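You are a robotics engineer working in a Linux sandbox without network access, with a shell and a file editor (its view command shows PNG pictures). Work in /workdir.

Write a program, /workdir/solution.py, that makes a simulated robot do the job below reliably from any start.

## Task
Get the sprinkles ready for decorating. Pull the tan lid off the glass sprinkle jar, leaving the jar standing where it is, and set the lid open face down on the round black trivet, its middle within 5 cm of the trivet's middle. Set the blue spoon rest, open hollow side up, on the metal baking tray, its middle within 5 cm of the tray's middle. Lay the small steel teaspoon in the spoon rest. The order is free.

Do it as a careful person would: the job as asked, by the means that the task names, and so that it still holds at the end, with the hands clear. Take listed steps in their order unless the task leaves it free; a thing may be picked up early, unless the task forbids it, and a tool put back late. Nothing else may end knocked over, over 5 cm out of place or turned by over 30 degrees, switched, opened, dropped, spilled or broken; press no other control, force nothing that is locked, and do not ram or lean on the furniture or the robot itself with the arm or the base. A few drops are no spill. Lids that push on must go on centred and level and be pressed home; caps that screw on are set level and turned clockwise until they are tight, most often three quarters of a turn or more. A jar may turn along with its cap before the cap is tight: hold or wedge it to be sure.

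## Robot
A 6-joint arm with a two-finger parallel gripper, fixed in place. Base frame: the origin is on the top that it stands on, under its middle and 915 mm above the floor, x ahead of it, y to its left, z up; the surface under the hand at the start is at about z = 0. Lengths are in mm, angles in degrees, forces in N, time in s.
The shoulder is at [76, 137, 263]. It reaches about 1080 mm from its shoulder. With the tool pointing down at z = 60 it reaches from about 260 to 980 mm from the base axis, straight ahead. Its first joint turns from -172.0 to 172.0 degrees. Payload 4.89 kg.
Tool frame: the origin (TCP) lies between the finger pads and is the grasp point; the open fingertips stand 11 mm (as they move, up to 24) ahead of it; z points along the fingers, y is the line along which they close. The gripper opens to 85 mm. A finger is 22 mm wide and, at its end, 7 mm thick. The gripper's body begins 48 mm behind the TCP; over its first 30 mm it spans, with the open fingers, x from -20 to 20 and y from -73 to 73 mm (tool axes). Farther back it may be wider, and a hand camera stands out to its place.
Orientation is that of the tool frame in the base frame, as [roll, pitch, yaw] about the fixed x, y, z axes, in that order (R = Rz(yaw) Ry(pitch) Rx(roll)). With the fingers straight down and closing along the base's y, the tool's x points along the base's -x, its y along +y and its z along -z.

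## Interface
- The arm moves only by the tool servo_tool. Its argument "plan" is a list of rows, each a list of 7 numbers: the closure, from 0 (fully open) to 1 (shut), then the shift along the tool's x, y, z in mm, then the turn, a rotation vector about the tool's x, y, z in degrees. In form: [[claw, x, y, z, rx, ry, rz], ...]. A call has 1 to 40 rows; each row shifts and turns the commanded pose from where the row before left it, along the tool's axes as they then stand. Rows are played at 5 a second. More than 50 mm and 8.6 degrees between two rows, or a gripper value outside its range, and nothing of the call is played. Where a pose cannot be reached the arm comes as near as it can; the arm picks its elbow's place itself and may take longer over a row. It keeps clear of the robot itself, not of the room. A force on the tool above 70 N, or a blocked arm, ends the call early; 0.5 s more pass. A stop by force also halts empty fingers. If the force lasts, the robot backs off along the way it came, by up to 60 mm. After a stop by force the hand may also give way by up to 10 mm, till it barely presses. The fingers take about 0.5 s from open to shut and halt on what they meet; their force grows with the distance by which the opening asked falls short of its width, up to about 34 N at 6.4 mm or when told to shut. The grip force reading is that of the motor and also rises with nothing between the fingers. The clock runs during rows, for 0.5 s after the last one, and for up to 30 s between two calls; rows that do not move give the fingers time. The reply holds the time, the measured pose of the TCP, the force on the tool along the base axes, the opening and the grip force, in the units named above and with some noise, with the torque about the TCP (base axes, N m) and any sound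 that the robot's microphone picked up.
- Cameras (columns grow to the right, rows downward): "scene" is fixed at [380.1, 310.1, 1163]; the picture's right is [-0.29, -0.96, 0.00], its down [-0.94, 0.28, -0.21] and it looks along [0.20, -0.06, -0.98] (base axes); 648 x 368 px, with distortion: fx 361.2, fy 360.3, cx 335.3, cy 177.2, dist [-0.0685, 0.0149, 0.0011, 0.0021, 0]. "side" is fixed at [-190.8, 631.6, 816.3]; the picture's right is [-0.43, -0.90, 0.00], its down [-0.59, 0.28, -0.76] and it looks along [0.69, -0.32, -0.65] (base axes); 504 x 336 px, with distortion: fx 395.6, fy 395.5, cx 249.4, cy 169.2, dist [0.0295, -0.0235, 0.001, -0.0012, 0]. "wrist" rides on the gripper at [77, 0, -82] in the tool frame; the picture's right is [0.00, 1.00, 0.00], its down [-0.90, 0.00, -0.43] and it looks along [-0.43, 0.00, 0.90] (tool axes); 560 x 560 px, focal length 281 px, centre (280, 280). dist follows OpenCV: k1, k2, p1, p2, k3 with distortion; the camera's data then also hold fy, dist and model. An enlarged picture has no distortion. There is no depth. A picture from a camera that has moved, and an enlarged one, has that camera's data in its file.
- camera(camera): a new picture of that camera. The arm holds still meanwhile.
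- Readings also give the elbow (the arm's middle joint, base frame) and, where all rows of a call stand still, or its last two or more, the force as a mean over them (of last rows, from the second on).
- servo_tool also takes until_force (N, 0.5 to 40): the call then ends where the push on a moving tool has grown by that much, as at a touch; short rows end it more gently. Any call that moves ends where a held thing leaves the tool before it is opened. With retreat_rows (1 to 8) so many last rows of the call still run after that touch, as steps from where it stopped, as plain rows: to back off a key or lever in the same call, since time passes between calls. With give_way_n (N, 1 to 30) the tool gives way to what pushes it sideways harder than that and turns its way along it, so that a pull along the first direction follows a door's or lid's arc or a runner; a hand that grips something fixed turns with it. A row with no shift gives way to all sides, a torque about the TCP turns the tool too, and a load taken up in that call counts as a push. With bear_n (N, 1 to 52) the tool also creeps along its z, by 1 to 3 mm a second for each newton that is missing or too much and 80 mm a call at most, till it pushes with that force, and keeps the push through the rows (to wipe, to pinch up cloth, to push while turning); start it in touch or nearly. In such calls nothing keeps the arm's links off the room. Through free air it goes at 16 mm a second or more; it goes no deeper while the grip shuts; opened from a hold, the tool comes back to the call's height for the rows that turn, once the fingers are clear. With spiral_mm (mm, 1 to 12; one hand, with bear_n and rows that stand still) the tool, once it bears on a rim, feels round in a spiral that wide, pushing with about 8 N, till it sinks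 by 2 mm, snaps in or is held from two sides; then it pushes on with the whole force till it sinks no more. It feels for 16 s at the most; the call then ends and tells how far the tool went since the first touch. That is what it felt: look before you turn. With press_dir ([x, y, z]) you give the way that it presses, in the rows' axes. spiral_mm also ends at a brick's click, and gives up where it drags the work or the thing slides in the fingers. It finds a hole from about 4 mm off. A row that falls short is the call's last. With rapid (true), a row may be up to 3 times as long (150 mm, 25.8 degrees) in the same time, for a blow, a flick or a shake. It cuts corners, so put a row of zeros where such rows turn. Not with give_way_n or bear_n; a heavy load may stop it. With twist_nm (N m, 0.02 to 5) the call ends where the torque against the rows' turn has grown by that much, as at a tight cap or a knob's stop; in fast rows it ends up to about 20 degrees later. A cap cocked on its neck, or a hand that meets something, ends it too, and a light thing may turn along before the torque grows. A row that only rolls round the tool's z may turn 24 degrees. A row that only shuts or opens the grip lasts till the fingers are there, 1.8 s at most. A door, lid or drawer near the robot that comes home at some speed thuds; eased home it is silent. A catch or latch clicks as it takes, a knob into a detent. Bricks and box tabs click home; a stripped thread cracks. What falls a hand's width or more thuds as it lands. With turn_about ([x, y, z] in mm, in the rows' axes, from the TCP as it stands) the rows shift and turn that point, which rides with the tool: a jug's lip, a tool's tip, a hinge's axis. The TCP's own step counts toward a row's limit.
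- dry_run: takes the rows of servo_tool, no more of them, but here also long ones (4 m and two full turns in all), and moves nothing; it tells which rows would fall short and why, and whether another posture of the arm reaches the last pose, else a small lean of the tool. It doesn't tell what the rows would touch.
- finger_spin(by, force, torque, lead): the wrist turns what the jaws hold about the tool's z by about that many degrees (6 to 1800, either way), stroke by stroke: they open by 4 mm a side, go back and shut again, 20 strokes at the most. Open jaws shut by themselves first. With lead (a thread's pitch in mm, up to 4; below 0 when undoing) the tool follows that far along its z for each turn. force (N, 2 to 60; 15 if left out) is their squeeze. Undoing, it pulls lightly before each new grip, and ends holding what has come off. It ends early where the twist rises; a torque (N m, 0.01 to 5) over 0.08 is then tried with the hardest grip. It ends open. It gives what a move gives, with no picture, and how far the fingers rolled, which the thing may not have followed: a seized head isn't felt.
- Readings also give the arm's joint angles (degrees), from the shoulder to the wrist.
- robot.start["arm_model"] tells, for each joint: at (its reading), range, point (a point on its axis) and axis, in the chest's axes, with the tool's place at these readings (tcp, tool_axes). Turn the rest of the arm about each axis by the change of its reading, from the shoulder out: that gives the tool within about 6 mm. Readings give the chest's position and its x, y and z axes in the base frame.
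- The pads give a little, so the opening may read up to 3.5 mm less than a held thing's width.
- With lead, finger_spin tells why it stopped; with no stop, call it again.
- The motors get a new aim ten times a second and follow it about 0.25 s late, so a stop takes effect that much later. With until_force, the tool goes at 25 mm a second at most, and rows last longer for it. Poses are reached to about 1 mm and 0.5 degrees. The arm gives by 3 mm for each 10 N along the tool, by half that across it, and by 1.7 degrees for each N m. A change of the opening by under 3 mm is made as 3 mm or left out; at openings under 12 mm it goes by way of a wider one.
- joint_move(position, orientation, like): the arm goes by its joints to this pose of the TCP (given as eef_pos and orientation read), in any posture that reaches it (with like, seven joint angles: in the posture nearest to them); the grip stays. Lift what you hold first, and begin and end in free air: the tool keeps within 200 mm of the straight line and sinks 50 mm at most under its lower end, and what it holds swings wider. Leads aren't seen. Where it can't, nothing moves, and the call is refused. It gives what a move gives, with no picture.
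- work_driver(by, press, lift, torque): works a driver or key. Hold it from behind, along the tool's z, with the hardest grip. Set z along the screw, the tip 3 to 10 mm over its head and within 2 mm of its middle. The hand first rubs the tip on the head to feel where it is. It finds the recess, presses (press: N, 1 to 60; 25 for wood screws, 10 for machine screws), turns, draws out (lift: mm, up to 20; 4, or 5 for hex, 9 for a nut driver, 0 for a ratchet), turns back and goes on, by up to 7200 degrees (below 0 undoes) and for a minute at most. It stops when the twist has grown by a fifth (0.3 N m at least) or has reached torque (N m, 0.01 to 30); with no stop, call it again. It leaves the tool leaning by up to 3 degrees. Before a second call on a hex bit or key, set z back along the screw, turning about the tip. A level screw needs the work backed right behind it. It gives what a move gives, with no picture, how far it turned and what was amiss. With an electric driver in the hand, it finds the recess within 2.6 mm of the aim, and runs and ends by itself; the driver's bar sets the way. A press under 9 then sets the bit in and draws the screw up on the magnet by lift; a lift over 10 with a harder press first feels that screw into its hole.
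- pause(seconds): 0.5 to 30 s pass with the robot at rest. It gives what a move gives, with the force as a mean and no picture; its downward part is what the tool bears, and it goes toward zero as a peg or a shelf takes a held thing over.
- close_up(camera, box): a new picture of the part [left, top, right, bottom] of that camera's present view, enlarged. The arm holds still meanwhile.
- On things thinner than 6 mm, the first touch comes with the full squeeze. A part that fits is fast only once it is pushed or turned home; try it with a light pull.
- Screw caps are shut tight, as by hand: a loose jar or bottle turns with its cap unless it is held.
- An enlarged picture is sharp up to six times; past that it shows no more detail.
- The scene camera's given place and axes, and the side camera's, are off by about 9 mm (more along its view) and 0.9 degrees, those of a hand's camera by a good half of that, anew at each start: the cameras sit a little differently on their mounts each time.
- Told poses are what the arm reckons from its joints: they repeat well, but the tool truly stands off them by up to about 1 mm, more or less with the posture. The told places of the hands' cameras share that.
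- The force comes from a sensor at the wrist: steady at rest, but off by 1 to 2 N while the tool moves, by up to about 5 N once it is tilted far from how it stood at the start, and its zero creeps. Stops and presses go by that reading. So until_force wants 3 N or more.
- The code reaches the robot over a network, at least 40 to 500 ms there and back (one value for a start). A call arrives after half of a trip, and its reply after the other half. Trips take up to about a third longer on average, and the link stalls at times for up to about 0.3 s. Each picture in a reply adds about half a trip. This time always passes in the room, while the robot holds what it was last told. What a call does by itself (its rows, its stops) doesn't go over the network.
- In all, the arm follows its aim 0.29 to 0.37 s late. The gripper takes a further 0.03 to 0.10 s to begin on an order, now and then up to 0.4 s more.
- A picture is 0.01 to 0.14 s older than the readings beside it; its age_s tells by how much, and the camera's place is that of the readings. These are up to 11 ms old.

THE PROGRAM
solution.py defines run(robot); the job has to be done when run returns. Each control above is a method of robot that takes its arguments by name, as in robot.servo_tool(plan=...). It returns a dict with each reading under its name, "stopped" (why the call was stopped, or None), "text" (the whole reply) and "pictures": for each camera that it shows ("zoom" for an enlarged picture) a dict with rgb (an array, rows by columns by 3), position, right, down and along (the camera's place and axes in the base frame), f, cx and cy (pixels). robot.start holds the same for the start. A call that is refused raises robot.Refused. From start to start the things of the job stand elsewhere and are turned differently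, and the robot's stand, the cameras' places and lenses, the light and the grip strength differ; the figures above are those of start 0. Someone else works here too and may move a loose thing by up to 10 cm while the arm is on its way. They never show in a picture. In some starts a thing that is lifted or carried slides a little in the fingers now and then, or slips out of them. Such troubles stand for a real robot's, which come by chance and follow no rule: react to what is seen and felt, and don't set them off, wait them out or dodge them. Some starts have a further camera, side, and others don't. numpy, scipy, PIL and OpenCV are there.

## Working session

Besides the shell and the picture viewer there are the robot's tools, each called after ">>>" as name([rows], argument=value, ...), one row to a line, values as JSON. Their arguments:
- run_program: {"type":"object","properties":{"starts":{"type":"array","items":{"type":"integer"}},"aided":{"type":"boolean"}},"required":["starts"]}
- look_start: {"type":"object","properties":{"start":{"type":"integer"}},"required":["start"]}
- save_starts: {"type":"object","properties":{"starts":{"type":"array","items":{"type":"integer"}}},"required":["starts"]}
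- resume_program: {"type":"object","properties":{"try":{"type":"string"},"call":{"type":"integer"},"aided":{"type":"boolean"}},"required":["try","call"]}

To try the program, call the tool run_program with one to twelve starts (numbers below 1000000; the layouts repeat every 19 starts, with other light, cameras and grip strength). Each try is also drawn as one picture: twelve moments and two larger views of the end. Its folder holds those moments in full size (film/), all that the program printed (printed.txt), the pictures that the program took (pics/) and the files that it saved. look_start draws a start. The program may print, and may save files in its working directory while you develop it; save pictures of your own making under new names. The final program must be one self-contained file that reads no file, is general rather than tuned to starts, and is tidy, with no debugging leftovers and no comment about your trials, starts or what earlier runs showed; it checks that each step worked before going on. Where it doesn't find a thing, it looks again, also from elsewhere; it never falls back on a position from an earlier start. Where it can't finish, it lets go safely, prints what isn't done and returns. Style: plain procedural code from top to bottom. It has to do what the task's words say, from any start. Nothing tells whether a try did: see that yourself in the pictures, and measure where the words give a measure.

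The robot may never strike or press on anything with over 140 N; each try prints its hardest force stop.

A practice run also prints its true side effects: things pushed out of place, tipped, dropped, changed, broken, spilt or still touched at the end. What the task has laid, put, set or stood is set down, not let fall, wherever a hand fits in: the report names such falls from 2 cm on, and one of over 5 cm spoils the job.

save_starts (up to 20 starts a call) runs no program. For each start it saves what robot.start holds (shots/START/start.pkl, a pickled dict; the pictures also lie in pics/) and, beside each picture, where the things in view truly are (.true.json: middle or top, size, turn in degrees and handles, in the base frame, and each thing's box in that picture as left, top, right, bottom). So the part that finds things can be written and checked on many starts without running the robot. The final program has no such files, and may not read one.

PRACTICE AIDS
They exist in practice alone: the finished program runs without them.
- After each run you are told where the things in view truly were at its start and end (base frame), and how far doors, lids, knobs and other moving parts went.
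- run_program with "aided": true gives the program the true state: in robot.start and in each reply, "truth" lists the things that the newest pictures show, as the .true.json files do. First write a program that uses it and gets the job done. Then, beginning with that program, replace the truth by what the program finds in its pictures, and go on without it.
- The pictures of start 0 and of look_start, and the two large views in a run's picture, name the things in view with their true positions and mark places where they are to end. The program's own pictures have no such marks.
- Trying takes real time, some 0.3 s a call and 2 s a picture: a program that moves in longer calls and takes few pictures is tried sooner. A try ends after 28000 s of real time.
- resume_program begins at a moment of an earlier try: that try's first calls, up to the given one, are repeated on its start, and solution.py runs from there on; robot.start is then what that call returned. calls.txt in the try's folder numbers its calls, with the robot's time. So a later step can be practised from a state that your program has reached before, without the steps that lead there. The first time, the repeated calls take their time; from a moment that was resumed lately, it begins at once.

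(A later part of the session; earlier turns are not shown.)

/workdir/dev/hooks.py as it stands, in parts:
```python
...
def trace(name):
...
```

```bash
            raise Stuck(f"the {support.name} is out of reach")
        thing = goal
        now = inspect(support, target.pos, 130, whole=0.45)
        if not now or apart(now.pos, target.pos) < 12:
            break
    if shape.small:
        if now:
            pos, rot = hand_pose(shape, hold, goals_on(now)[0])
            follow([(pos + 35 * UP, rot)], step=15)
        feel_toward(pos, rot, force=3)
        if arm.now["stopped"]:
            rise(2)
    else:
        feel_toward(pos - 8 * UP, rot)
        if not arm.now["stopped"]:
            feel_toward(pos - 30 * UP, rot)
    known[shape.name] = goal
    release(shape.grip.release)


def let_go(shape):
    """After trouble: set down what is still held, where it is, and clear the hand."""
    if arm.held is None:
        return
    pos, rot = tool_pose()
    known[shape.name] = place(pos * [1, 1, 0])
    if is_holding(shape):
        feel_toward(pos * [1, 1, 0] + 20 * UP, rot)
    release(shape.grip.opening)


def move(shape, thing, support, goals_on, failed):
    hold = take(shape, thing, goals_on(known[support.name]), failed)
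    if hold:
        thing = known[shape.name]
        if shape is LID and thing.pos[2] == ON_JAR:
            pull_off(thing)
        set_down(shape, hold, thing, support, goals_on)


# ---------------------------------------------------------------- the three steps
# Each looks at how things stand and tells whether all is as it should be; if not, it has one go at it.

def lid_goals(trivet):
    outward = heading(bearing(trivet.pos - WAIST))
    return [place(trivet.pos + shift * outward + ON_TRIVET * UP, yaw, shift / 8)
            for shift in (0, 15) for yaw in range(0, 360, 15)]


def rest_goals(tray):
    return [place(tray.pos + ON_TRAY * UP, tray.yaw + angle) for angle in (0, 180)]


def spoon_goals(rest):
    return [place((rest.pos + 14 * heading(rest.yaw)) * [1, 1, 0] + 19 * UP, rest.yaw)]


def lid_step(failed):
    trivet, lid = locate(TRIVET), locate(LID)
    if lid.pos[2] < ON_JAR and apart(lid.pos, trivet.pos) < 35:
        return True
    move(LID, lid, TRIVET, lid_goals, failed)
    return False


def rest_step(failed):
    tray, rest = locate(TRAY), locate(REST)
    if apart(rest.pos, tray.pos) < 30:
        return True
    move(REST, rest, TRAY, rest_goals, failed)
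    return False


def lies_in(spoon, rest):
    """Whether the teaspoon's bowl and the middle of its handle are well within the rest's rim."""
    rim = (REST.rim.points @ turn(UP, rest.yaw).T + rest.pos)[:, :2].astype(np.float32)
    points = [(spoon.pos + along * heading(spoon.yaw))[:2] for along in (47, 0, -35)]
    return all(cv2.pointPolygonTest(rim, tuple(point), True) > 5 for point in points)


def spoon_step(failed):
    rest = locate(REST)
    laid = inspect(LAID_SPOON, rest.pos, 110)
    if laid and lies_in(laid, rest):
        return True
    if laid:
        move(LAID_SPOON, laid, REST, spoon_goals, failed)
    else:
        move(SPOON, locate(SPOON), REST, spoon_goals, failed)
    return False


def see_through(shape, step):
    """Repeat a step until a look shows that it holds. Gives whether it does, and whether anything was done."""
    failed = []
    for attempt in range(6):
        try:
            if step(failed):
                return True, attempt > 0
        except (Stuck, arm.robot.Refused) as trouble:
            print(trouble)
            let_go(shape)
    return False, False


def run(robot):
    vars(arm).update(robot=robot, now=robot.start, claw=0.0, held=None, unladen=0.0, camera_fix=np.zeros(6))
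    known.clear()
    survey()
    steps = [(LID, lid_step, "the lid is not on the trivet"),
             (REST, rest_step, "the spoon rest is not on the tray"),
             (SPOON, spoon_step, "the teaspoon is not in the spoon rest")]
    for _ in range(3):
        results = [see_through(shape, step) for shape, step, _ in steps]
        if not any(changed for _, changed in results):
            break
    undone = [lack for (_, _, lack), (done, _) in zip(steps, results) if not done]
    print("Not done: " + "; ".join(undone) if undone else "Done.")
E
cat > hooks.py <<'E'


# ======== dev hooks
import pickle, time
LOG, TXT, TT = [], [], {}
def note(*a): TXT.append(f"{arm.now['time_s']:6.1f} " + " ".join(str(x) for x in a))
def r1(v): return np.round(np.array(v, float), 1).tolist()
def fmt(x):
    if isinstance(x, SimpleNamespace) and hasattr(x, "name"): return x.name
    if isinstance(x, SimpleNamespace) and hasattr(x, "pos"): return f"{r1(x.pos)} y{x.yaw:.0f} s{x.score:.2f}"
    if isinstance(x, SimpleNamespace): return "view"
    if isinstance(x, np.ndarray): return str(r1(x)) if x.ndim == 1 else "R"
    if isinstance(x, (list, tuple)): return "(" + ", ".join(fmt(y) for y in x[:4]) + ")"
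    if callable(x): return "f"
    return str(round(x, 2)) if isinstance(x, float) else str(x)
def trace(name):
    f = globals()[name]
    def g(*a, **k):
        t = time.process_time()
        try: r = f(*a, **k)
        except Exception as e:
            note(name, fmt(a), "RAISED", repr(e)); raise
        note(name, fmt(a), "->", fmt(r), f"[{time.process_time() - t:.1f}s]"); return r
    globals()[name] = g
for n in "search approach take pull_off set_down feel_toward load let_go locate fit_camera_mount travel lid_step rest_step spoon_step".split(): trace(n)
class Spy:
    def __init__(s, r): s.r = r; s.start = r.start; s.Refused = r.Refused
    def __getattr__(s, n):
        def g(**k):
            r = getattr(s.r, n)(**k)
            for t in r.get("truth") or []:
                if "centre" in t: TT[t["name"]] = t
            if n in ("camera", "close_up"):
                for c, p in r["pictures"].items():
                    p = dict(p); p["rgb"] = cv2.imencode(".png", p["rgb"])[1]
                    LOG.append(dict(tag=str(len(LOG)), cam=k["camera"], pic=p, truth=r.get("truth"), now={a: b for a, b in arm.now.items() if a not in ("pictures", "truth", "arm_model")}, held=arm.held, fix=arm.camera_fix))
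                    note("PIC", len(LOG) - 1, c)
            elif n == "dry_run":
                if r.get("would fall short"): note("DRY", r["text"][:150])
            else:
                TXT.append(f"{r['time_s']:6.1f}   {n} n{len(k.get('plan', []))} {r['eef_pos']} {r['orientation']} F{r.get('mean force', r['force'])} M{r['wrist_torque']} w{r['gripper_width']} g{r['grasp_force']} {r['stopped'] or ''} {r.get('heard', '')}")
                if r.get("truth") and arm.held is not None:
                    TXT.append("            T " + " ".join(f"{m}:{TT[m]['centre']} y{TT[m]['yaw']} t{TT[m].get('tilt')}" for m in ("lid", "sprinkle jar", "spoon rest", "teaspoon") if m in TT))
            return r
        return g
real_run = run
def run(robot):
    try: real_run(Spy(robot))
    finally:
        pickle.dump(LOG, open("log.pkl", "wb")); open("trace.txt", "w").write("\n".join(TXT) + "\n")
E
cat > build.sh <<'E'
#!/bin/sh
cd /workdir
if [ "$1" = final ]; then cp dev/main.py solution.py; else cat dev/main.py dev/hooks.py > solution.py; fi
python3 -c "import solution" && rm -rf __pycache__
E
chmod +x build.sh; ./build.sh; wc -l main.py
```

```text
882 main.py
```

>>> run_program(starts=[0,1,5], aided=true)

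```text
start 0: the program ran to its end; ended at 214 s after 132 calls; force stops 0; side effects: none; picture: runs/014_start0/film.png
truly, at the start (base frame, mm): sprinkle jar middle [739.0, 558.0, 47.0], turned 115.0 degrees; lid middle [739.0, 558.0, 97.0], turned 115.0 degrees; trivet top [216.0, 250.0, 18.0], turned -88.0 degrees; spoon rest middle [797.0, -76.0, 14.0], turned -63.0 degrees; baking sheet top [653.0, 315.0, 4.0], turned -176.0 degrees; teaspoon middle [630.0, 650.0, 7.0], turned -180.0 degrees; trivet middle [216.0, 250.0, 9.0], turned -88.0 degrees
truly, at the end (base frame, mm): sprinkle jar middle [734.0, 548.0, 47.0], turned 115.0 degrees; lid middle [214.0, 250.0, 31.0], turned 40.0 degrees; trivet top [216.0, 250.0, 18.0], turned -88.0 degrees; spoon rest middle [656.0, 319.0, 18.0], turned -177.0 degrees; baking sheet top [653.0, 315.0, 4.0], turned -176.0 degrees; teaspoon middle [644.0, 323.0, 22.0], turned -175.0 degrees; baking tray middle [653.0, 315.0, 9.0], turned -176.0 degrees; wafer bowl middle [510.0, 550.0, 34.0], turned -180.0 degrees
Done.

start 1: the program ran to its end; ended at 230 s after 149 calls; force stops 0; side effects: none; picture: runs/014_start1/film.png
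truly, at the start (base frame, mm): sprinkle jar middle [720.0, 57.0, 47.0], turned -87.0 degrees; lid middle [720.0, 57.0, 97.0], turned -87.0 degrees; trivet top [129.0, 234.0, 18.0], turned 102.0 degrees; spoon rest middle [330.0, -287.0, 14.0], turned 101.0 degrees; baking sheet top [440.0, -11.0, 4.0], turned 135.0 degrees; teaspoon middle [759.0, 128.0, 7.0], turned -45.0 degrees; baking tray middle [440.0, -11.0, 9.0], turned 135.0 degrees
truly, at the end (base frame, mm): sprinkle jar middle [720.0, 61.0, 47.0], turned -87.0 degrees; lid middle [129.0, 234.0, 31.0], turned -24.0 degrees; trivet top [129.0, 234.0, 18.0], turned 102.0 degrees; spoon rest middle [437.0, -3.0, 18.0], turned 134.0 degrees; baking sheet top [440.0, -11.0, 4.0], turned 135.0 degrees; teaspoon middle [433.0, 4.0, 22.0], turned 134.0 degrees; baking tray middle [440.0, -11.0, 9.0], turned 135.0 degrees; wafer bowl middle [608.0, 240.0, 34.0], turned 135.0 degrees
Done.

start 5: the program ran to its end; ended at 184 s after 136 calls; force stops 0; side effects: none; picture: runs/014_start5/film.png
truly, at the start (base frame, mm): sprinkle jar middle [921.0, -165.0, 47.0], turned 18.0 degrees; lid middle [921.0, -165.0, 97.0], turned 18.0 degrees; trivet top [249.0, -16.0, 18.0], turned -44.0 degrees; spoon rest middle [287.0, -334.0, 14.0], turned -176.0 degrees; baking sheet top [677.0, -346.0, 4.0], turned 137.0 degrees; teaspoon middle [905.0, 14.0, 7.0], turned 135.0 degrees; pretzel bag middle [475.0, 244.0, 49.0]; plain pretzel middle [531.0, 244.0, 40.0], turned -111.0 degrees; plain pretzel middle [528.0, 246.0, 34.0], turned -160.0 degrees; plain pretzel middle [489.0, 210.0, 39.0], turned 150.0 degrees; plain pretzel middle [498.0, 210.0, 35.0], turned 23.0 degrees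; plain pretzel middle [527.0, 235.0, 28.0], turned 65.0 degrees; plain pretzel middle [505.0, 204.0, 31.0], turned 137.0 degrees; plain pretzel middle [496.0, 266.0, 31.0], turned -117.0 degrees; plain pretzel middle [527.0, 249.0, 23.0], turned 168.0 degrees; plain pretzel middle [513.0, 213.0, 23.0], turned -107.0 degrees
truly, at the end (base frame, mm): sprinkle jar middle [926.0, -165.0, 47.0], turned 18.0 degrees; lid middle [249.0, -17.0, 31.0], turned -72.0 degrees; trivet top [249.0, -16.0, 18.0], turned -44.0 degrees; spoon rest middle [683.0, -346.0, 18.0], turned 136.0 degrees; baking sheet top [677.0, -346.0, 4.0], turned 137.0 degrees; teaspoon middle [671.0, -339.0, 22.0], turned 136.0 degrees; baking tray middle [677.0, -346.0, 9.0], turned 137.0 degrees; wafer bowl middle [750.0, 28.0, 34.0], turned 135.0 degrees
Done.
```

View /workdir/runs/014_start1/film.png

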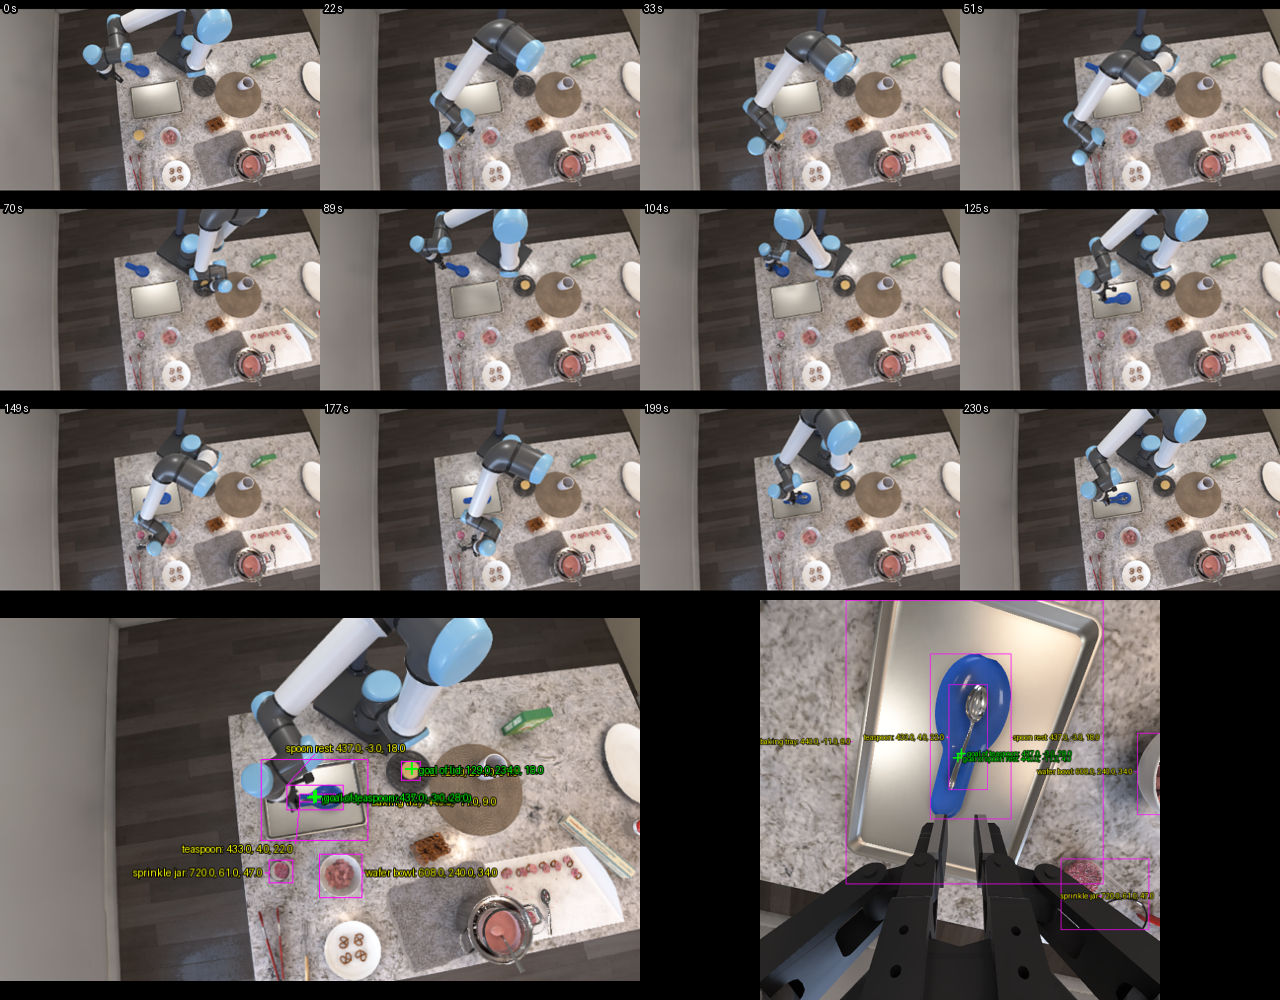

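```bash
cd /workdir; cut -c1-230 runs/014_start0/trace.txt | grep -v "PIC\| travel" | head -190
```

```text
   0.0 search (view, lid, [240.0, 0.0, 0.0], 850) -> ([723.9, 548.2, 85.0] y0 s0.93, [750.3, 566.7, 2.0] y0 s0.91, [193.8, 501.3, 85.0] y0 s0.45) [1.3s]
   0.0 search (view, trivet, [240.0, 0.0, 0.0], 850) -> ([204.1, 239.0, 0.0] y0 s0.88) [0.3s]
   0.0 search (view, tray, [240.0, 0.0, 0.0], 850) -> ([643.4, 305.3, 0.0] y4 s0.84, [-66.3, -153.4, 0.0] y3 s0.45, [-2.5, -88.5, 0.0] y92 s0.44) [2.4s]
   0.0 search (view, spoon rest, [240.0, 0.0, 0.0], 850) -> ([784.7, -84.8, 2.0] y297 s0.96) [1.3s]
   0.0 search (view, wafer bowl, [240.0, 0.0, 0.0], 850) -> ([496.3, 538.0, 0.0] y0 s0.81) [0.4s]
   8.1   servo_tool n7 [469.3, 261.6, 309.9] [180.0, -0.2, 143.5] F[-0.2, -0.5, -0.4] M[0.06, -0.05, 0.0] w85.1 g0.1  
  13.7   servo_tool n20 [475.6, 249.7, 309.5] [-179.8, 0.1, -86.7] F[-0.5, 0.2, -0.5] M[-0.04, -0.05, 0.01] w85.1 g0.1  
  17.6   servo_tool n12 [549.4, 298.2, 194.3] [-179.8, -20.1, -151.6] F[0.1, -0.9, -0.4] M[0.13, 0.05, -0.03] w85.1 g0.0  
  17.6 fit_camera_mount ((view, view, view), [474.8, 257.3, 0.0]) -> [-0.7, -4.7, -6.8, -0.3, 0.3, 0.2] [1.1s]
  22.1   servo_tool n10 [254.3, 266.7, 204.9] [180.0, -12.0, -150.0] F[0.8, 0.1, -0.8] M[0.0, 0.15, -0.01] w85.1 g0.0  
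  22.1 search (view, trivet, [204.1, 239.0, 0.0], 260) -> ([213.9, 249.9, 0.0] y0 s0.84) [0.2s]
  22.1 locate (trivet) -> [213.9, 249.9, 0.0] y0 s0.84 [0.3s]
  27.5   servo_tool n18 [673.7, 577.7, 248.9] [179.8, -11.8, -29.8] F[-0.2, 0.1, 0.2] M[-0.02, -0.05, 0.03] w85.1 g0.0  
  27.5 search (view, lid, [723.9, 548.2, 85.0], 260) -> ([737.3, 558.7, 85.0] y0 s0.92) [0.5s]
  27.5 locate (lid) -> [737.3, 558.7, 85.0] y0 s0.92 [0.6s]
  29.4   servo_tool n1 [673.6, 577.7, 248.8] [179.8, -11.8, -29.8] F[-0.16, 0.04, 0.04] M[-0.01, -0.04, 0.04] w85.1 g0.0  
  31.9   servo_tool n4 [716.7, 570.7, 237.8] [-179.8, -10.2, -29.9] F[-0.6, 0.1, 0.1] M[-0.02, -0.06, 0.05] w85.1 g0.0  
  31.9 approach (lid, [737.3, 558.7, 85.0] y0 s0.92, ([213.9, 249.9, 19.0] y0 s0.00, [213.9, 249.9, 19.0] y15 s0.00, [213.9, 249.9, 19.0] y30 s0.00, [213.9, 249.9, 19.0] y45 s0.00), ()) -> ((0, 180, -10), 330) [0.5s]
  31.9 search (view, lid, [737.3, 558.7, 85.0], 130) -> ([737.8, 558.2, 85.0] y0 s0.92) [0.4s]
  33.7   servo_tool n1 [720.9, 568.3, 217.8] [-179.9, -9.8, -30.2] F[0.0, 0.2, 0.9] M[-0.02, 0.01, 0.03] w85.1 g0.0  
  38.2   servo_tool n9 [733.7, 560.4, 131.5] [-180.0, -9.8, -30.2] F[-0.6, 0.5, 1.1] M[-0.04, -0.08, 0.02] w85.1 g0.0  
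  40.9   servo_tool n9 [736.9, 558.5, 113.9] [179.7, -10.4, -29.6] F[-0.1, 0.4, 0.7] M[-0.04, -0.01, -0.01] w85.1 g0.0  
  40.9 feel_toward ([736.3, 559.1, 114.2], R) -> 0.91 [0.0s]
  40.9 search (view, lid, [737.8, 558.2, 85.0], 7) -> ([738.5, 558.1, 85.0] y0 s0.77) [0.0s]
  42.5   pause n0 [736.7, 558.6, 113.7] [179.7, -10.4, -29.6] F[-0.26, 0.47, 0.61] M[-0.07, -0.02, -0.02] w85.1 g0.1  
  42.5 load () -> 0.61 [0.0s]
  44.6   servo_tool n1 [736.7, 558.8, 114.4] [179.7, -10.5, -29.6] F[-0.16, 0.42, 0.71] M[-0.02, 0.03, 0.0] w68.8 g33.5  
  44.6 take (lid, [737.3, 558.7, 85.0] y0 s0.92, ([213.9, 249.9, 19.0] y0 s0.00, [213.9, 249.9, 19.0] y15 s0.00, [213.9, 249.9, 19.0] y30 s0.00, [213.9, 249.9, 19.0] y45 s0.00), ()) -> (0, 180, -10) [1.0s]
  46.3   servo_tool n4 [734.8, 556.5, 115.6] [-176.5, -10.4, -30.3] F[-1.7, -2.0, 3.4] M[-0.49, 0.22, -0.03] w68.8 g33.6  
            T lid:[737.0, 556.0, 99.0] y115.0 t3 sprinkle jar:[739.0, 559.0, 49.0] y115.0 t3 spoon rest:[797.0, -76.0, 14.0] y-63.0 t0 teaspoon:[630.0, 650.0, 7.0] y-180.0 t0
  48.4   servo_tool n6 [738.0, 561.8, 115.4] [176.1, -10.4, -28.9] F[0.3, 2.4, 2.5] M[0.36, -0.12, 0.02] w68.8 g33.8  
            T lid:[740.0, 559.0, 99.0] y115.0 t4 sprinkle jar:[738.0, 557.0, 49.0] y115.0 t4 spoon rest:[797.0, -76.0, 14.0] y-63.0 t0 teaspoon:[630.0, 650.0, 7.0] y-180.0 t0
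  50.8   servo_tool n7 [734.7, 555.8, 115.3] [-175.4, -10.3, -30.8] F[-3.1, -2.6, 4.5] M[-0.64, 0.29, -0.04] w68.8 g33.1  
            T lid:[737.0, 555.0, 99.0] y115.0 t4 sprinkle jar:[739.0, 558.0, 49.0] y115.0 t4 spoon rest:[797.0, -76.0, 14.0] y-63.0 t0 teaspoon:[630.0, 650.0, 7.0] y-180.0 t0
  53.3   servo_tool n8 [738.6, 561.9, 115.9] [174.4, -10.3, -28.8] F[1.0, 2.3, 3.0] M[0.34, -0.1, 0.02] w68.8 g34.1  
            T lid:[740.0, 559.0, 99.0] y115.0 t6 sprinkle jar:[737.0, 555.0, 49.0] y115.0 t6 spoon rest:[797.0, -76.0, 14.0] y-63.0 t0 teaspoon:[630.0, 650.0, 7.0] y-180.0 t0
  56.0   servo_tool n9 [734.7, 555.5, 115.4] [-173.6, -10.4, -31.1] F[-2.0, -2.1, 5.0] M[-0.47, 0.18, -0.02] w68.8 g33.8  
            T lid:[738.0, 556.0, 99.0] y115.0 t6 sprinkle jar:[740.0, 560.0, 49.0] y115.0 t6 spoon rest:[797.0, -76.0, 14.0] y-63.0 t0 teaspoon:[630.0, 650.0, 7.0] y-180.0 t0
  59.0   servo_tool n10 [738.7, 561.7, 115.9] [172.9, -10.1, -28.4] F[1.1, 2.3, 3.5] M[0.22, -0.23, -0.01] w68.8 g33.4  
            T lid:[740.0, 559.0, 100.0] y116.0 t7 sprinkle jar:[737.0, 553.0, 50.0] y116.0 t7 spoon rest:[797.0, -76.0, 14.0] y-63.0 t0 teaspoon:[630.0, 650.0, 7.0] y-180.0 t0
  62.1   servo_tool n11 [734.5, 553.7, 115.3] [-172.2, -10.2, -31.3] F[-1.7, -2.2, 5.0] M[-0.49, 0.23, -0.02] w68.8 g33.6  
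            T lid:[738.0, 554.0, 100.0] y115.0 t7 sprinkle jar:[740.0, 559.0, 50.0] y115.0 t7 spoon rest:[797.0, -76.0, 14.0] y-63.0 t0 teaspoon:[630.0, 650.0, 7.0] y-180.0 t0
  65.4   servo_tool n12 [739.8, 562.4, 115.5] [171.4, -10.2, -28.1] F[0.6, 2.1, 3.4] M[0.3, -0.08, 0.02] w68.8 g33.4  
            T lid:[741.0, 559.0, 100.0] y116.0 t9 sprinkle jar:[737.0, 552.0, 51.0] y116.0 t9 spoon rest:[797.0, -76.0, 14.0] y-63.0 t0 teaspoon:[630.0, 650.0, 7.0] y-180.0 t0
  67.3   servo_tool n5 [737.3, 557.9, 122.2] [179.7, -10.3, -29.7] F[-0.3, 0.2, -0.2] M[-0.13, 0.05, -0.03] w68.8 g33.1  pop
            T lid:[739.0, 557.0, 106.0] y116.0 t1 sprinkle jar:[736.0, 551.0, 49.0] y116.0 t4 spoon rest:[797.0, -76.0, 14.0] y-63.0 t0 teaspoon:[630.0, 650.0, 7.0] y-180.0 t0
  68.6   pause n0 [737.3, 557.9, 122.2] [179.7, -10.3, -29.7] F[-0.26, 0.26, 0.11] M[-0.14, 0.02, -0.02] w68.8 g33.0  
            T lid:[739.0, 557.0, 106.0] y116.0 t1 sprinkle jar:[736.0, 551.0, 49.0] y116.0 t4 spoon rest:[797.0, -76.0, 14.0] y-63.0 t0 teaspoon:[630.0, 650.0, 7.0] y-180.0 t0
  68.6 load () -> 0.11 [0.0s]
  68.6 pull_off ([737.8, 558.2, 85.0] y0 s0.92) -> None [0.0s]
  70.2   servo_tool n3 [737.3, 558.4, 147.3] [179.7, -10.3, -29.7] F[0.3, 0.7, -0.4] M[-0.11, 0.05, 0.0] w68.8 g33.3  
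            T lid:[739.0, 557.0, 132.0] y116.0 t1 sprinkle jar:[734.0, 548.0, 47.0] y115.0 t0 spoon rest:[797.0, -76.0, 14.0] y-63.0 t0 teaspoon:[630.0, 650.0, 7.0] y-180.0 t0
  75.0   servo_tool n18 [214.2, 252.9, 146.0] [-179.8, -9.9, -105.0] F[0.9, 0.9, -0.1] M[-0.11, 0.13, -0.01] w68.8 g33.0  
            T lid:[214.0, 251.0, 131.0] y40.0 t1 sprinkle jar:[734.0, 548.0, 47.0] y115.0 t0 spoon rest:[797.0, -76.0, 14.0] y-63.0 t0 teaspoon:[630.0, 650.0, 7.0] y-180.0 t0
  75.0 search (view, trivet, [213.9, 249.9, 0.0], 130) -> ([213.9, 248.6, 0.0] y0 s0.79) [0.1s]
  79.9   servo_tool n9 [213.2, 251.1, 58.5] [179.8, -9.9, -104.9] F[0.3, 0.2, 0.4] M[0.0, 0.05, 0.02] w68.8 g33.5  
            T lid:[213.0, 249.0, 43.0] y40.0 t1 sprinkle jar:[734.0, 548.0, 47.0] y115.0 t0 spoon rest:[797.0, -76.0, 14.0] y-63.0 t0 teaspoon:[630.0, 650.0, 7.0] y-180.0 t0
  82.4   servo_tool n10 [214.2, 252.5, 46.3] [179.8, -10.0, -105.0] F[-0.2, 0.6, 0.9] M[-0.05, -0.01, 0.02] w68.8 g33.3 stopped in row 9: the force on the tool changed by as much as was asked; the commanded pose now lies on the ro
            T lid:[214.0, 250.0, 31.0] y40.0 t0 sprinkle jar:[734.0, 548.0, 47.0] y115.0 t0 spoon rest:[797.0, -76.0, 14.0] y-63.0 t0 teaspoon:[630.0, 650.0, 7.0] y-180.0 t0
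  82.4 feel_toward ([214.4, 251.6, 40.2], R) -> 6.2 [0.0s]
  83.7   servo_tool n1 [214.2, 252.5, 46.2] [179.8, -10.0, -105.0] F[0.11, 0.44, 0.5] M[-0.05, 0.02, 0.02] w85.1 g0.1  
  85.2   servo_tool n3 [214.0, 252.3, 76.0] [179.8, -10.0, -105.0] F[0.0, 0.2, -0.6] M[-0.03, 0.02, 0.0] w85.1 g0.0  
  86.5   servo_tool n2 [218.2, 265.7, 155.4] [179.9, -9.9, -105.0] F[0.1, 0.1, -0.2] M[-0.04, 0.02, 0.0] w85.1 g0.1  
  86.5 set_down (lid, (0, 180, -10), [737.8, 558.2, 85.0] y0 s0.92, trivet) -> None [0.2s]
  86.5 lid_step (()) -> False [2.1s]
  88.8   servo_tool n5 [213.3, 307.0, 203.7] [-180.0, -12.2, -90.0] F[0.9, -0.1, 0.0] M[0.01, 0.13, -0.02] w85.1 g0.0  
  88.8 search (view, trivet, [213.9, 248.6, 0.0], 260) -> ([214.2, 249.6, 0.0] y0 s0.83) [0.1s]
  88.8 locate (trivet) -> [214.2, 249.6, 0.0] y0 s0.83 [0.2s]
  90.7   servo_tool n1 [214.9, 307.8, 184.1] [-180.0, -12.2, -90.0] F[0.5, 0.3, 0.7] M[-0.04, 0.08, 0.0] w85.1 g0.1  
  90.7 search (view, lid, [213.9, 249.9, 19.0], 260) -> ([213.0, 251.1, 19.0] y0 s0.92) [0.4s]
  90.7 locate (lid) -> [213.0, 251.1, 19.0] y0 s0.92 [0.5s]
  90.7 lid_step (()) -> True [0.8s]
  95.8   servo_tool n15 [637.5, 293.7, 329.9] [-180.0, 0.4, -120.2] F[-0.6, 0.4, -0.2] M[-0.04, -0.1, 0.0] w85.1 g0.0  
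  95.8 search (view, tray, [643.4, 305.3, 0.0], 260) -> ([655.2, 319.1, 0.0] y4 s0.78) [0.8s]
  95.8 locate (tray) -> [655.2, 319.1, 0.0] y4 s0.78 [0.9s]
 100.7   servo_tool n13 [796.4, -77.7, 214.3] [179.9, -0.2, -149.8] F[-0.4, 0.7, -0.3] M[-0.08, -0.05, 0.0] w85.1 g0.0  
 100.7 search (view, spoon rest, [784.7, -84.8, 2.0], 260) -> ([796.6, -75.3, 2.0] y297 s0.93) [0.3s]
 100.7 locate (spoon rest) -> [796.6, -75.3, 2.0] y297 s0.93 [0.4s]
 102.8   servo_tool n1 [796.5, -77.5, 214.3] [180.0, -0.2, -149.8] F[-0.48, 0.61, -0.26] M[-0.08, -0.03, 0.01] w68.4 g0.1  
 106.8   servo_tool n14 [786.0, -53.0, 152.3] [180.0, -0.3, -63.6] F[0.0, 0.5, 0.3] M[-0.06, 0.0, 0.01] w68.4 g0.1  
 106.8 approach (spoon rest, [796.6, -75.3, 2.0] y297 s0.93, ([655.2, 319.1, 4.0] y4 s0.00, [655.2, 319.1, 4.0] y184 s0.00), ()) -> ((-25, 180, 0), 296.55) [0.1s]
 106.8 search (view, spoon rest, [796.6, -75.3, 2.0], 130) -> ([797.1, -74.8, 2.0] y297 s0.92, [840.6, -161.5, 2.0] y116 s0.55) [0.3s]
 108.6   servo_tool n1 [785.6, -51.7, 130.8] [180.0, 0.5, -63.1] F[-0.8, 0.2, 0.4] M[-0.03, -0.12, 0.03] w68.4 g0.0  
 112.9   servo_tool n9 [785.8, -52.8, 44.6] [-180.0, 0.1, -63.1] F[-0.9, 0.0, 0.2] M[0.0, -0.15, 0.04] w68.4 g0.1  
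 115.8   servo_tool n10 [785.8, -52.9, 26.2] [-180.0, 0.1, -63.1] F[-0.1, 0.3, 0.4] M[-0.04, -0.02, 0.03] w68.4 g0.2  
 115.8 feel_toward ([785.8, -52.4, 26.5], R) -> 0.55 [0.0s]
 115.8 search (view, spoon rest, [797.1, -74.8, 2.0], 7) -> ([799.5, -76.1, 2.0] y299 s0.63) [0.1s]
 117.5   pause n0 [785.8, -53.0, 26.3] [-180.0, 0.0, -63.1] F[-0.21, 0.18, 0.52] M[-0.02, -0.01, 0.01] w68.4 g0.0  
 117.5 load () -> 0.52 [0.0s]
 119.5   servo_tool n1 [785.7, -52.8, 26.4] [-179.9, -0.4, -63.1] F[-0.48, 0.14, 0.54] M[-0.03, -0.1, 0.0] w48.8 g33.5  
 119.5 take (spoon rest, [796.6, -75.3, 2.0] y297 s0.93, ([655.2, 319.1, 4.0] y4 s0.00, [655.2, 319.1, 4.0] y184 s0.00), ()) -> (-25, 180, 0) [0.5s]
 121.2   servo_tool n4 [786.1, -52.9, 71.8] [-179.9, -0.2, -63.1] F[-0.7, 0.4, -2.9] M[0.0, -0.05, -0.01] w48.8 g33.8  
            T lid:[214.0, 250.0, 31.0] y40.0 t0 sprinkle jar:[734.0, 548.0, 47.0] y115.0 t0 spoon rest:[797.0, -76.0, 59.0] y-63.0 t1 teaspoon:[630.0, 650.0, 7.0] y-180.0 t0
 126.1   servo_tool n18 [681.0, 320.8, 76.8] [180.0, 0.3, -176.3] F[-0.2, 0.0, -2.3] M[0.02, -0.13, 0.01] w48.8 g33.2  
            T lid:[214.0, 250.0, 31.0] y40.0 t0 sprinkle jar:[734.0, 548.0, 47.0] y115.0 t0 spoon rest:[656.0, 319.0, 63.0] y-176.0 t4 teaspoon:[630.0, 650.0, 7.0] y-180.0 t0
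 126.1 search (view, tray, [655.2, 319.1, 0.0], 130) -> () [0.5s]
 129.5   servo_tool n4 [680.8, 320.1, 38.7] [-179.9, -0.3, -176.6] F[-0.5, 0.3, -1.8] M[0.0, -0.15, 0.01] w48.8 g33.5  
            T lid:[214.0, 250.0, 31.0] y40.0 t0 sprinkle jar:[734.0, 548.0, 47.0] y115.0 t0 spoon rest:[656.0, 318.0, 25.0] y-177.0 t3 teaspoon:[630.0, 650.0, 7.0] y-180.0 t0
 131.5   servo_tool n10 [680.2, 321.3, 33.1] [-179.9, -0.6, -176.6] F[-0.6, 0.0, -2.4] M[0.01, -0.15, -0.01] w48.8 g33.7 stopped in row 6: the force on the tool changed by as much as was asked; the commanded pose now lies on the r
            T lid:[214.0, 250.0, 31.0] y40.0 t0 sprinkle jar:[734.0, 548.0, 47.0] y115.0 t0 spoon rest:[655.0, 320.0, 21.0] y-177.0 t1 teaspoon:[630.0, 650.0, 7.0] y-180.0 t0
 131.5 feel_toward ([680.1, 320.7, 20.5], R) -> 12.62 [0.0s]
 132.8   servo_tool n1 [680.2, 321.4, 33.3] [-179.8, -0.1, -176.6] F[-0.34, 0.04, -0.79] M[-0.02, -0.03, -0.01] w66.1 g0.0  
 134.3   servo_tool n3 [679.7, 321.3, 63.4] [-179.8, -0.1, -176.6] F[-0.5, 0.1, -0.6] M[-0.01, -0.06, -0.04] w66.1 g0.0  
 135.7   servo_tool n2 [680.7, 321.1, 143.3] [-179.8, -0.1, -176.6] F[-0.4, 0.1, -0.9] M[-0.02, -0.04, -0.01] w66.1 g0.1  
 135.7 set_down (spoon rest, (-25, 180, 0), [797.1, -74.8, 2.0] y297 s0.92, tray) -> None [0.6s]
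 135.7 rest_step (()) -> False [2.4s]
 138.1   servo_tool n6 [713.1, 318.8, 324.4] [179.9, -12.0, -179.8] F[-0.6, 0.1, -0.9] M[0.0, -0.05, -0.02] w66.1 g0.0  
 138.1 search (view, tray, [655.2, 319.1, 0.0], 260) -> ([656.9, 320.7, 0.0] y4 s0.84) [0.8s]
 138.1 locate (tray) -> [656.9, 320.7, 0.0] y4 s0.84 [0.9s]
 141.1   servo_tool n3 [712.7, 319.4, 208.5] [179.9, -12.1, -179.8] F[0.0, -0.4, -0.7] M[0.06, 0.03, -0.01] w66.1 g0.1  
 141.1 search (view, spoon rest, [655.2, 319.1, 4.0], 260) -> ([655.0, 319.4, 2.0] y184 s0.95) [0.4s]
 141.1 locate (spoon rest) -> [655.0, 319.4, 2.0] y184 s0.95 [0.4s]
 141.1 rest_step (()) -> True [1.3s]
 143.2   servo_tool n1 [712.6, 319.2, 206.6] [179.9, -12.0, 179.7] F[-0.2, 0.0, -0.5] M[0.0, 0.0, 0.02] w66.1 g0.0  
 143.2 search (view, spoon rest, [655.0, 319.4, 2.0], 260) -> ([654.9, 319.4, 2.0] y184 s0.95) [0.3s]
 143.2 locate (spoon rest) -> [654.9, 319.4, 2.0] y184 s0.95 [0.4s]
 143.2 search (view, teaspoon, [654.9, 319.4, 2.0], 110) -> () [1.0s]
 149.4   servo_tool n14 [738.1, 500.5, 204.0] [-179.9, -11.8, 89.9] F[-1.4, -0.2, -1.1] M[0.07, -0.19, -0.06] w66.1 g0.1  
 149.4 search (view, teaspoon, [737.8, 558.2, 0.0], 260) -> ([627.1, 652.4, 1.0] y180 s0.62, [858.5, 610.8, 1.0] y260 s0.30, [775.4, 453.8, 1.0] y179 s0.29) [2.0s]
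 149.4 search (view, teaspoon, [627.1, 652.4, 1.0], 25) -> ([628.0, 650.3, 1.0] y179 s0.79) [0.7s]
 149.4 search (view, wafer bowl, [627.1, 652.4, 1.0], 250) -> ([508.6, 549.4, 0.0] y0 s0.95) [0.1s]
 149.4 locate (teaspoon) -> [628.0, 650.3, 1.0] y179 s0.79 [3.0s]
 154.5   servo_tool n1 [738.1, 500.4, 204.1] [-179.9, -11.8, 90.0] F[-1.36, -0.28, -1.14] M[0.08, -0.17, -0.04] w30.1 g0.0  
 158.8   servo_tool n15 [640.3, 650.8, 151.3] [-180.0, 0.2, 179.3] F[-0.3, -0.3, 0.3] M[0.03, -0.05, 0.0] w30.1 g0.1  
 158.8 approach (teaspoon, [628.0, 650.3, 1.0] y179 s0.79, ([641.0, 318.5, 19.0] y184 s0.00), ()) -> ((-12, 180, 0), 179.4) [0.1s]
 158.8 search (view, teaspoon, [628.0, 650.3, 1.0], 130) -> ([628.7, 650.8, 1.0] y180 s0.72, [670.9, 751.8, 1.0] y273 s0.30, [668.6, 651.2, 1.0] y194 s0.27, [534.8, 642.7, 1.0] y11 s0.26) [1.2s]
 158.8 search (view, teaspoon, [628.7, 650.8, 1.0], 25) -> ([628.0, 650.6, 1.0] y180 s0.83) [0.7s]
 158.8 search (view, wafer bowl, [628.7, 650.8, 1.0], 250) -> ([509.7, 551.7, 0.0] y0 s0.58) [0.1s]
 162.7   servo_tool n1 [640.0, 649.6, 131.4] [179.9, 0.2, -179.7] F[-0.1, 0.5, -0.1] M[-0.07, -0.02, 0.02] w30.1 g0.1  
 167.2   servo_tool n9 [639.9, 650.9, 44.3] [179.9, 0.2, -179.7] F[-0.6, 0.1, 0.6] M[0.0, -0.09, 0.0] w30.1 g0.0  
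 169.9   servo_tool n9 [640.1, 651.2, 26.2] [-179.8, -0.2, 180.0] F[0.0, 0.7, 0.5] M[-0.08, 0.0, 0.01] w30.1 g0.0  
 169.9 feel_toward ([640.0, 650.6, 26.5], R) -> 0.64 [0.0s]
 169.9 search (view, teaspoon, [628.0, 650.6, 1.0], 7) -> ([627.4, 650.6, 1.0] y180 s0.76) [0.6s]
 172.1   pause n0 [640.1, 651.2, 26.3] [-179.8, -0.2, 180.0] F[-0.23, 0.53, 0.46] M[-0.05, -0.01, 0.01] w30.1 g0.1  
 172.1 load () -> 0.46 [0.0s]
 173.6   servo_tool n1 [640.1, 651.2, 26.3] [-179.8, -0.2, 180.0] F[-0.34, 0.38, 0.51] M[-0.02, -0.09, 0.01] w7.2 g32.8  
 173.6 take (teaspoon, [628.0, 650.3, 1.0] y179 s0.79, ([641.0, 318.5, 19.0] y184 s0.00), ()) -> (-12, 180, 0) [2.8s]
 176.5   servo_tool n10 [640.2, 650.8, 143.3] [-179.9, -0.2, 180.0] F[-0.6, 0.2, -1.3] M[-0.02, -0.09, 0.01] w7.2 g33.1  
            T lid:[214.0, 250.0, 31.0] y40.0 t0 sprinkle jar:[734.0, 548.0, 47.0] y115.0 t0 spoon rest:[656.0, 320.0, 18.0] y-177.0 t0 teaspoon:[630.0, 650.0, 124.0] y-180.0 t1
 179.9   servo_tool n11 [652.4, 319.1, 144.0] [-179.9, -0.2, -176.5] F[0.2, 0.4, -0.5] M[-0.07, 0.03, 0.0] w7.2 g33.4  
            T lid:[214.0, 250.0, 31.0] y40.0 t0 sprinkle jar:[734.0, 548.0, 47.0] y115.0 t0 spoon rest:[656.0, 320.0, 18.0] y-177.0 t0 teaspoon:[643.0, 318.0, 124.0] y-176.0 t5
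 179.9 search (view, spoon rest, [654.9, 319.4, 2.0], 130) -> ([655.0, 319.7, 2.0] y184 s0.95) [0.3s]
 182.5   servo_tool n5 [652.8, 319.8, 79.5] [179.9, 0.2, -175.5] F[-0.5, 0.6, -0.3] M[-0.1, -0.07, 0.01] w7.2 g32.8  
            T lid:[214.0, 250.0, 31.0] y40.0 t0 sprinkle jar:[734.0, 548.0, 47.0] y115.0 t0 spoon rest:[656.0, 320.0, 18.0] y-177.0 t0 teaspoon:[644.0, 319.0, 59.0] y-175.0 t5
 184.1   servo_tool n2 [653.1, 320.0, 62.4] [180.0, 0.1, -176.2] F[0.2, -0.1, 0.1] M[0.05, 0.02, 0.01] w7.2 g33.2  
            T lid:[214.0, 250.0, 31.0] y40.0 t0 sprinkle jar:[734.0, 548.0, 47.0] y115.0 t0 spoon rest:[656.0, 320.0, 18.0] y-177.0 t0 teaspoon:[644.0, 319.0, 42.0] y-176.0 t5
 186.8   servo_tool n9 [653.3, 320.3, 44.6] [179.8, -0.4, -175.6] F[0.0, 0.2, 0.7] M[-0.02, -0.02, 0.01] w7.2 g33.4  
            T lid:[214.0, 250.0, 31.0] y40.0 t0 sprinkle jar:[734.0, 548.0, 47.0] y115.0 t0 spoon rest:[656.0, 319.0, 18.0] y-177.0 t0 teaspoon:[644.0, 319.0, 25.0] y-176.0 t4
 186.8 feel_toward ([653.0, 319.6, 44.5], R) -> 0.76 [0.0s]
 188.1   servo_tool n1 [653.2, 320.3, 44.4] [179.8, -0.4, -175.7] F[-0.31, 0.19, 0.25] M[0.0, -0.06, 0.01] w16.7 g0.2  
 190.0   servo_tool n4 [653.4, 320.4, 74.5] [179.8, -0.4, -175.7] F[-0.3, 0.0, -0.9] M[0.01, -0.03, 0.02] w16.7 g0.1  
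 191.3   servo_tool n2 [653.4, 320.1, 154.1] [-179.8, -0.4, -175.7] F[-0.6, 0.2, -1.0] M[-0.01, -0.08, -0.01] w16.7 g0.1  
 191.3 set_down (teaspoon, (-12, 180, 0), [628.0, 650.6, 1.0] y180 s0.83, spoon rest) -> None [0.4s]
 191.3 spoon_step (()) -> False [7.7s]
 193.4   servo_tool n4 [712.0, 319.3, 206.6] [-180.0, -11.8, -179.9] F[-0.4, 0.3, -1.4] M[-0.03, 0.0, 0.0] w16.7 g0.1  
 193.4 search (view, spoon rest, [655.0, 319.7, 2.0], 260) -> ([654.8, 319.3, 2.0] y184 s0.95) [0.3s]
 193.4 locate (spoon rest) -> [654.8, 319.3, 2.0] y184 s0.95 [0.4s]
 193.4 search (view, teaspoon, [654.8, 319.3, 2.0], 110) -> ([642.1, 324.4, 10.0] y183 s0.85, [549.3, 313.9, 10.0] y10 s0.28) [1.0s]
 193.4 search (view, teaspoon, [642.1, 324.4, 10.0], 25) -> ([641.5, 324.3, 10.0] y184 s0.80) [0.6s]
 193.4 spoon_step (()) -> True [2.0s]
 200.4   servo_tool n14 [272.3, 250.7, 205.4] [179.7, -11.9, -179.9] F[0.2, 0.4, -0.9] M[-0.04, 0.07, 0.0] w16.7 g0.0  
 200.4 search (view, trivet, [214.2, 249.6, 0.0], 260) -> ([214.1, 250.1, 0.0] y0 s0.84) [0.2s]
 200.4 locate (trivet) -> [214.1, 250.1, 0.0] y0 s0.84 [0.3s]
 202.3   servo_tool n1 [270.3, 251.0, 182.8] [-179.7, -12.2, 179.9] F[-0.4, 0.1, -0.4] M[-0.02, -0.03, 0.01] w16.7 g0.0  
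 202.3 search (view, lid, [213.0, 251.1, 19.0], 260) -> ([213.2, 251.2, 19.0] y0 s0.91) [0.4s]
 202.3 locate (lid) -> [213.2, 251.2, 19.0] y0 s0.91 [0.5s]
 202.3 lid_step (()) -> True [0.8s]
 206.9   servo_tool n13 [646.4, 319.6, 330.0] [179.9, -0.1, -179.9] F[-0.7, 0.0, -0.1] M[0.01, -0.09, 0.0] w16.7 g0.0  
 206.9 search (view, tray, [656.9, 320.7, 0.0], 260) -> ([643.6, 320.8, 0.0] y3 s0.78) [0.8s]
 206.9 locate (tray) -> [643.6, 320.8, 0.0] y3 s0.78 [0.9s]
 209.9   servo_tool n3 [669.1, 319.0, 214.0] [179.9, -0.1, -179.9] F[-0.6, 0.1, 0.7] M[-0.01, -0.11, 0.01] w16.7 g0.1  
 209.9 search (view, spoon rest, [654.8, 319.3, 2.0], 260) -> ([654.7, 319.2, 2.0] y184 s0.94) [0.3s]
 209.9 locate (spoon rest) -> [654.7, 319.2, 2.0] y184 s0.94 [0.4s]
 209.9 rest_step (()) -> True [1.3s]
 212.0   servo_tool n1 [668.1, 319.3, 214.1] [179.9, 0.0, 179.6] F[-0.8, -0.1, -0.1] M[0.03, -0.11, 0.0] w16.7 g0.2  
 212.0 search (view, spoon rest, [654.7, 319.2, 2.0], 260) -> ([654.9, 319.3, 2.0] y183 s0.94) [0.3s]
 212.0 locate (spoon rest) -> [654.9, 319.3, 2.0] y183 s0.94 [0.4s]
 212.0 search (view, teaspoon, [654.9, 319.3, 2.0], 110) -> ([643.4, 324.6, 10.0] y184 s0.85, [552.1, 317.1, 10.0] y5 s0.32) [0.9s]
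 212.0 search (view, teaspoon, [643.4, 324.6, 10.0], 25) -> ([642.9, 324.6, 10.0] y184 s0.83) [0.5s]
 212.0 spoon_step (()) -> True [1.8s]
```

```bash
cd /workdir; cat > dev/sec.sh <<'E'
#!/bin/sh
# sec.sh dir from to
awk -v a="$2" -v b="$3" '$0~a{f=1} f{print} f&&$0~b{exit}' /workdir/runs/$1/trace.txt | grep -v "PIC\| travel" | sed 's/spoon rest:.*//; s/servo_tool //' | cut -c1-${4:-170}
E
chmod +x dev/sec.sh; dev/sec.sh 014_start1 "take .lid" "pull_off"; dev/sec.sh 014_start5 "take .lid" "pull_off"; grep -h "approach" runs/014*/trace.txt | sed 's/, (\[.*->/ ->/'; for s in 0 1 5; do grep -n "pause" runs/014_start$s/calls.txt | head -1; done; sed -n 24,32p runs/014_start0/calls.txt | cut -c1-200
```

```text
  48.8 take (lid, [719.1, 55.9, 85.0] y0 s0.83, ([128.3, 233.2, 19.0] y0 s0.00, [128.3, 233.2, 19.0] y15 s0.00, [128.3, 233.2, 19.0] y30 s0.00, [128.3, 233.2, 19.0] y45 s
  50.5   n4 [723.3, 60.3, 116.2] [-176.1, -20.1, 178.8] F[-1.4, 1.2, 3.8] M[0.62, -0.15, -0.1] w70.0 g22.9  
            T lid:[720.0, 59.0, 98.0] y-87.0 t3 sprinkle jar:[720.0, 57.0, 48.0] y-87.0 t3 
  52.6   n6 [723.3, 56.0, 116.7] [175.4, -20.0, -178.2] F[-0.9, -0.3, 2.8] M[0.03, -0.13, -0.06] w70.0 g22.9  pop
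            T lid:[720.0, 57.0, 99.0] y-87.0 t4 sprinkle jar:[720.0, 59.0, 48.0] y-87.0 t2 
  54.0   n3 [723.2, 57.1, 123.1] [179.9, -20.0, -179.9] F[-1.0, -0.2, -1.0] M[0.14, -0.14, -0.06] w70.0 g22.5  
            T lid:[720.0, 57.0, 106.0] y-87.0 t0 sprinkle jar:[720.0, 60.0, 47.0] y-87.0 t1 
  55.2   pause n0 [723.1, 57.1, 123.1] [179.9, -20.0, -179.9] F[-0.8, 0.1, -0.9] M[0.1, -0.11, -0.05] w70.0 g22.8  
            T lid:[720.0, 57.0, 106.0] y-87.0 t0 sprinkle jar:[720.0, 60.0, 47.0] y-87.0 t1 
  55.2 load () -> -0.9 [0.0s]
  55.2 pull_off ([719.4, 56.3, 85.0] y0 s0.90) -> None [0.0s]
  41.1 take (lid, [921.2, -166.1, 85.0] y0 s0.91, ([248.9, -16.3, 19.0] y0 s0.00, [248.9, -16.3, 19.0] y15 s0.00, [248.9, -16.3, 19.0] y30 s0.00, [248.9, -16.3, 19.0] y45
  42.6   n4 [920.1, -160.2, 118.3] [-174.7, -30.0, -92.5] F[1.5, -0.1, 4.5] M[0.08, 0.21, -0.11] w69.7 g25.0  pop
            T lid:[922.0, -166.0, 100.0] y18.0 t4 sprinkle jar:[924.0, -166.0, 48.0] y18.0 t2 
  43.9   n3 [921.5, -160.2, 124.1] [-179.9, -30.2, -89.8] F[2.1, -0.1, 0.0] M[0.04, 0.15, -0.14] w69.7 g24.6  
            T lid:[921.0, -166.0, 105.0] y18.0 t0 sprinkle jar:[925.0, -166.0, 48.0] y18.0 t1 
  45.0   pause n0 [921.4, -160.1, 124.1] [-179.9, -30.2, -89.8] F[2.06, -0.23, 0.24] M[0.08, 0.17, -0.14] w69.7 g24.8  
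            T lid:[921.0, -166.0, 105.0] y18.0 t0 sprinkle jar:[925.0, -165.0, 48.0] y18.0 t1 
  45.0 load () -> 0.24 [0.0s]
  45.0 pull_off ([921.1, -165.3, 85.0] y0 s0.91) -> None [0.0s]
  31.9 approach (lid, [737.3, 558.7, 85.0] y0 s0.92 -> ((0, 180, -10), 330) [0.5s]
 106.8 approach (spoon rest, [796.6, -75.3, 2.0] y297 s0.93 -> ((-25, 180, 0), 296.55) [0.1s]
 158.8 approach (teaspoon, [628.0, 650.3, 1.0] y179 s0.79 -> ((-12, 180, 0), 179.4) [0.1s]
  36.5 approach (lid, [719.1, 55.9, 85.0] y0 s0.83 -> ((0, 180, -20), 180) [0.4s]
  91.8 approach (spoon rest, [328.8, -288.3, 2.0] y101 s0.93 -> ((-25, 180, 0), 100.55) [0.1s]
 140.6 approach (teaspoon, [758.1, 126.5, 1.0] y315 s0.63 -> ((-36, 180, -10), 315.42) [0.1s]
 173.1 approach (teaspoon, [758.7, 125.9, 1.0] y315 s0.64 -> ((-24, 180, -20), 314.95) [0.1s]
  29.9 approach (lid, [921.2, -166.1, 85.0] y0 s0.91 -> ((0, 180, -30), 270) [0.6s]
  77.5 approach (spoon rest, [287.3, -335.4, 2.0] y185 s0.93 -> ((-25, 180, 0), 184.63) [0.1s]
  89.0 approach (spoon rest, [287.5, -335.7, 2.0] y185 s0.91 -> ((-25, 180, 0), 184.57) [0.1s]
  91.1 approach (spoon rest, [246.1, -296.6, 2.0] y181 s0.93 -> ((-25, 180, 0), 181.18) [0.1s]
 135.4 approach (teaspoon, [905.2, 13.1, 1.0] y135 s0.53 -> ((-12, 180, 0), 134.8) [0.1s]
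24:24 42.5 s pause
24:24 46.8 s pause
24:24 39.4 s pause
24 42.5 s pause
25 44.6 s servo_tool
26 46.3 s servo_tool
27 48.4 s servo_tool
28 50.8 s servo_tool
29 53.3 s servo_tool
30 56.0 s servo_tool
31 59.0 s servo_tool
32 62.1 s servo_tool
```

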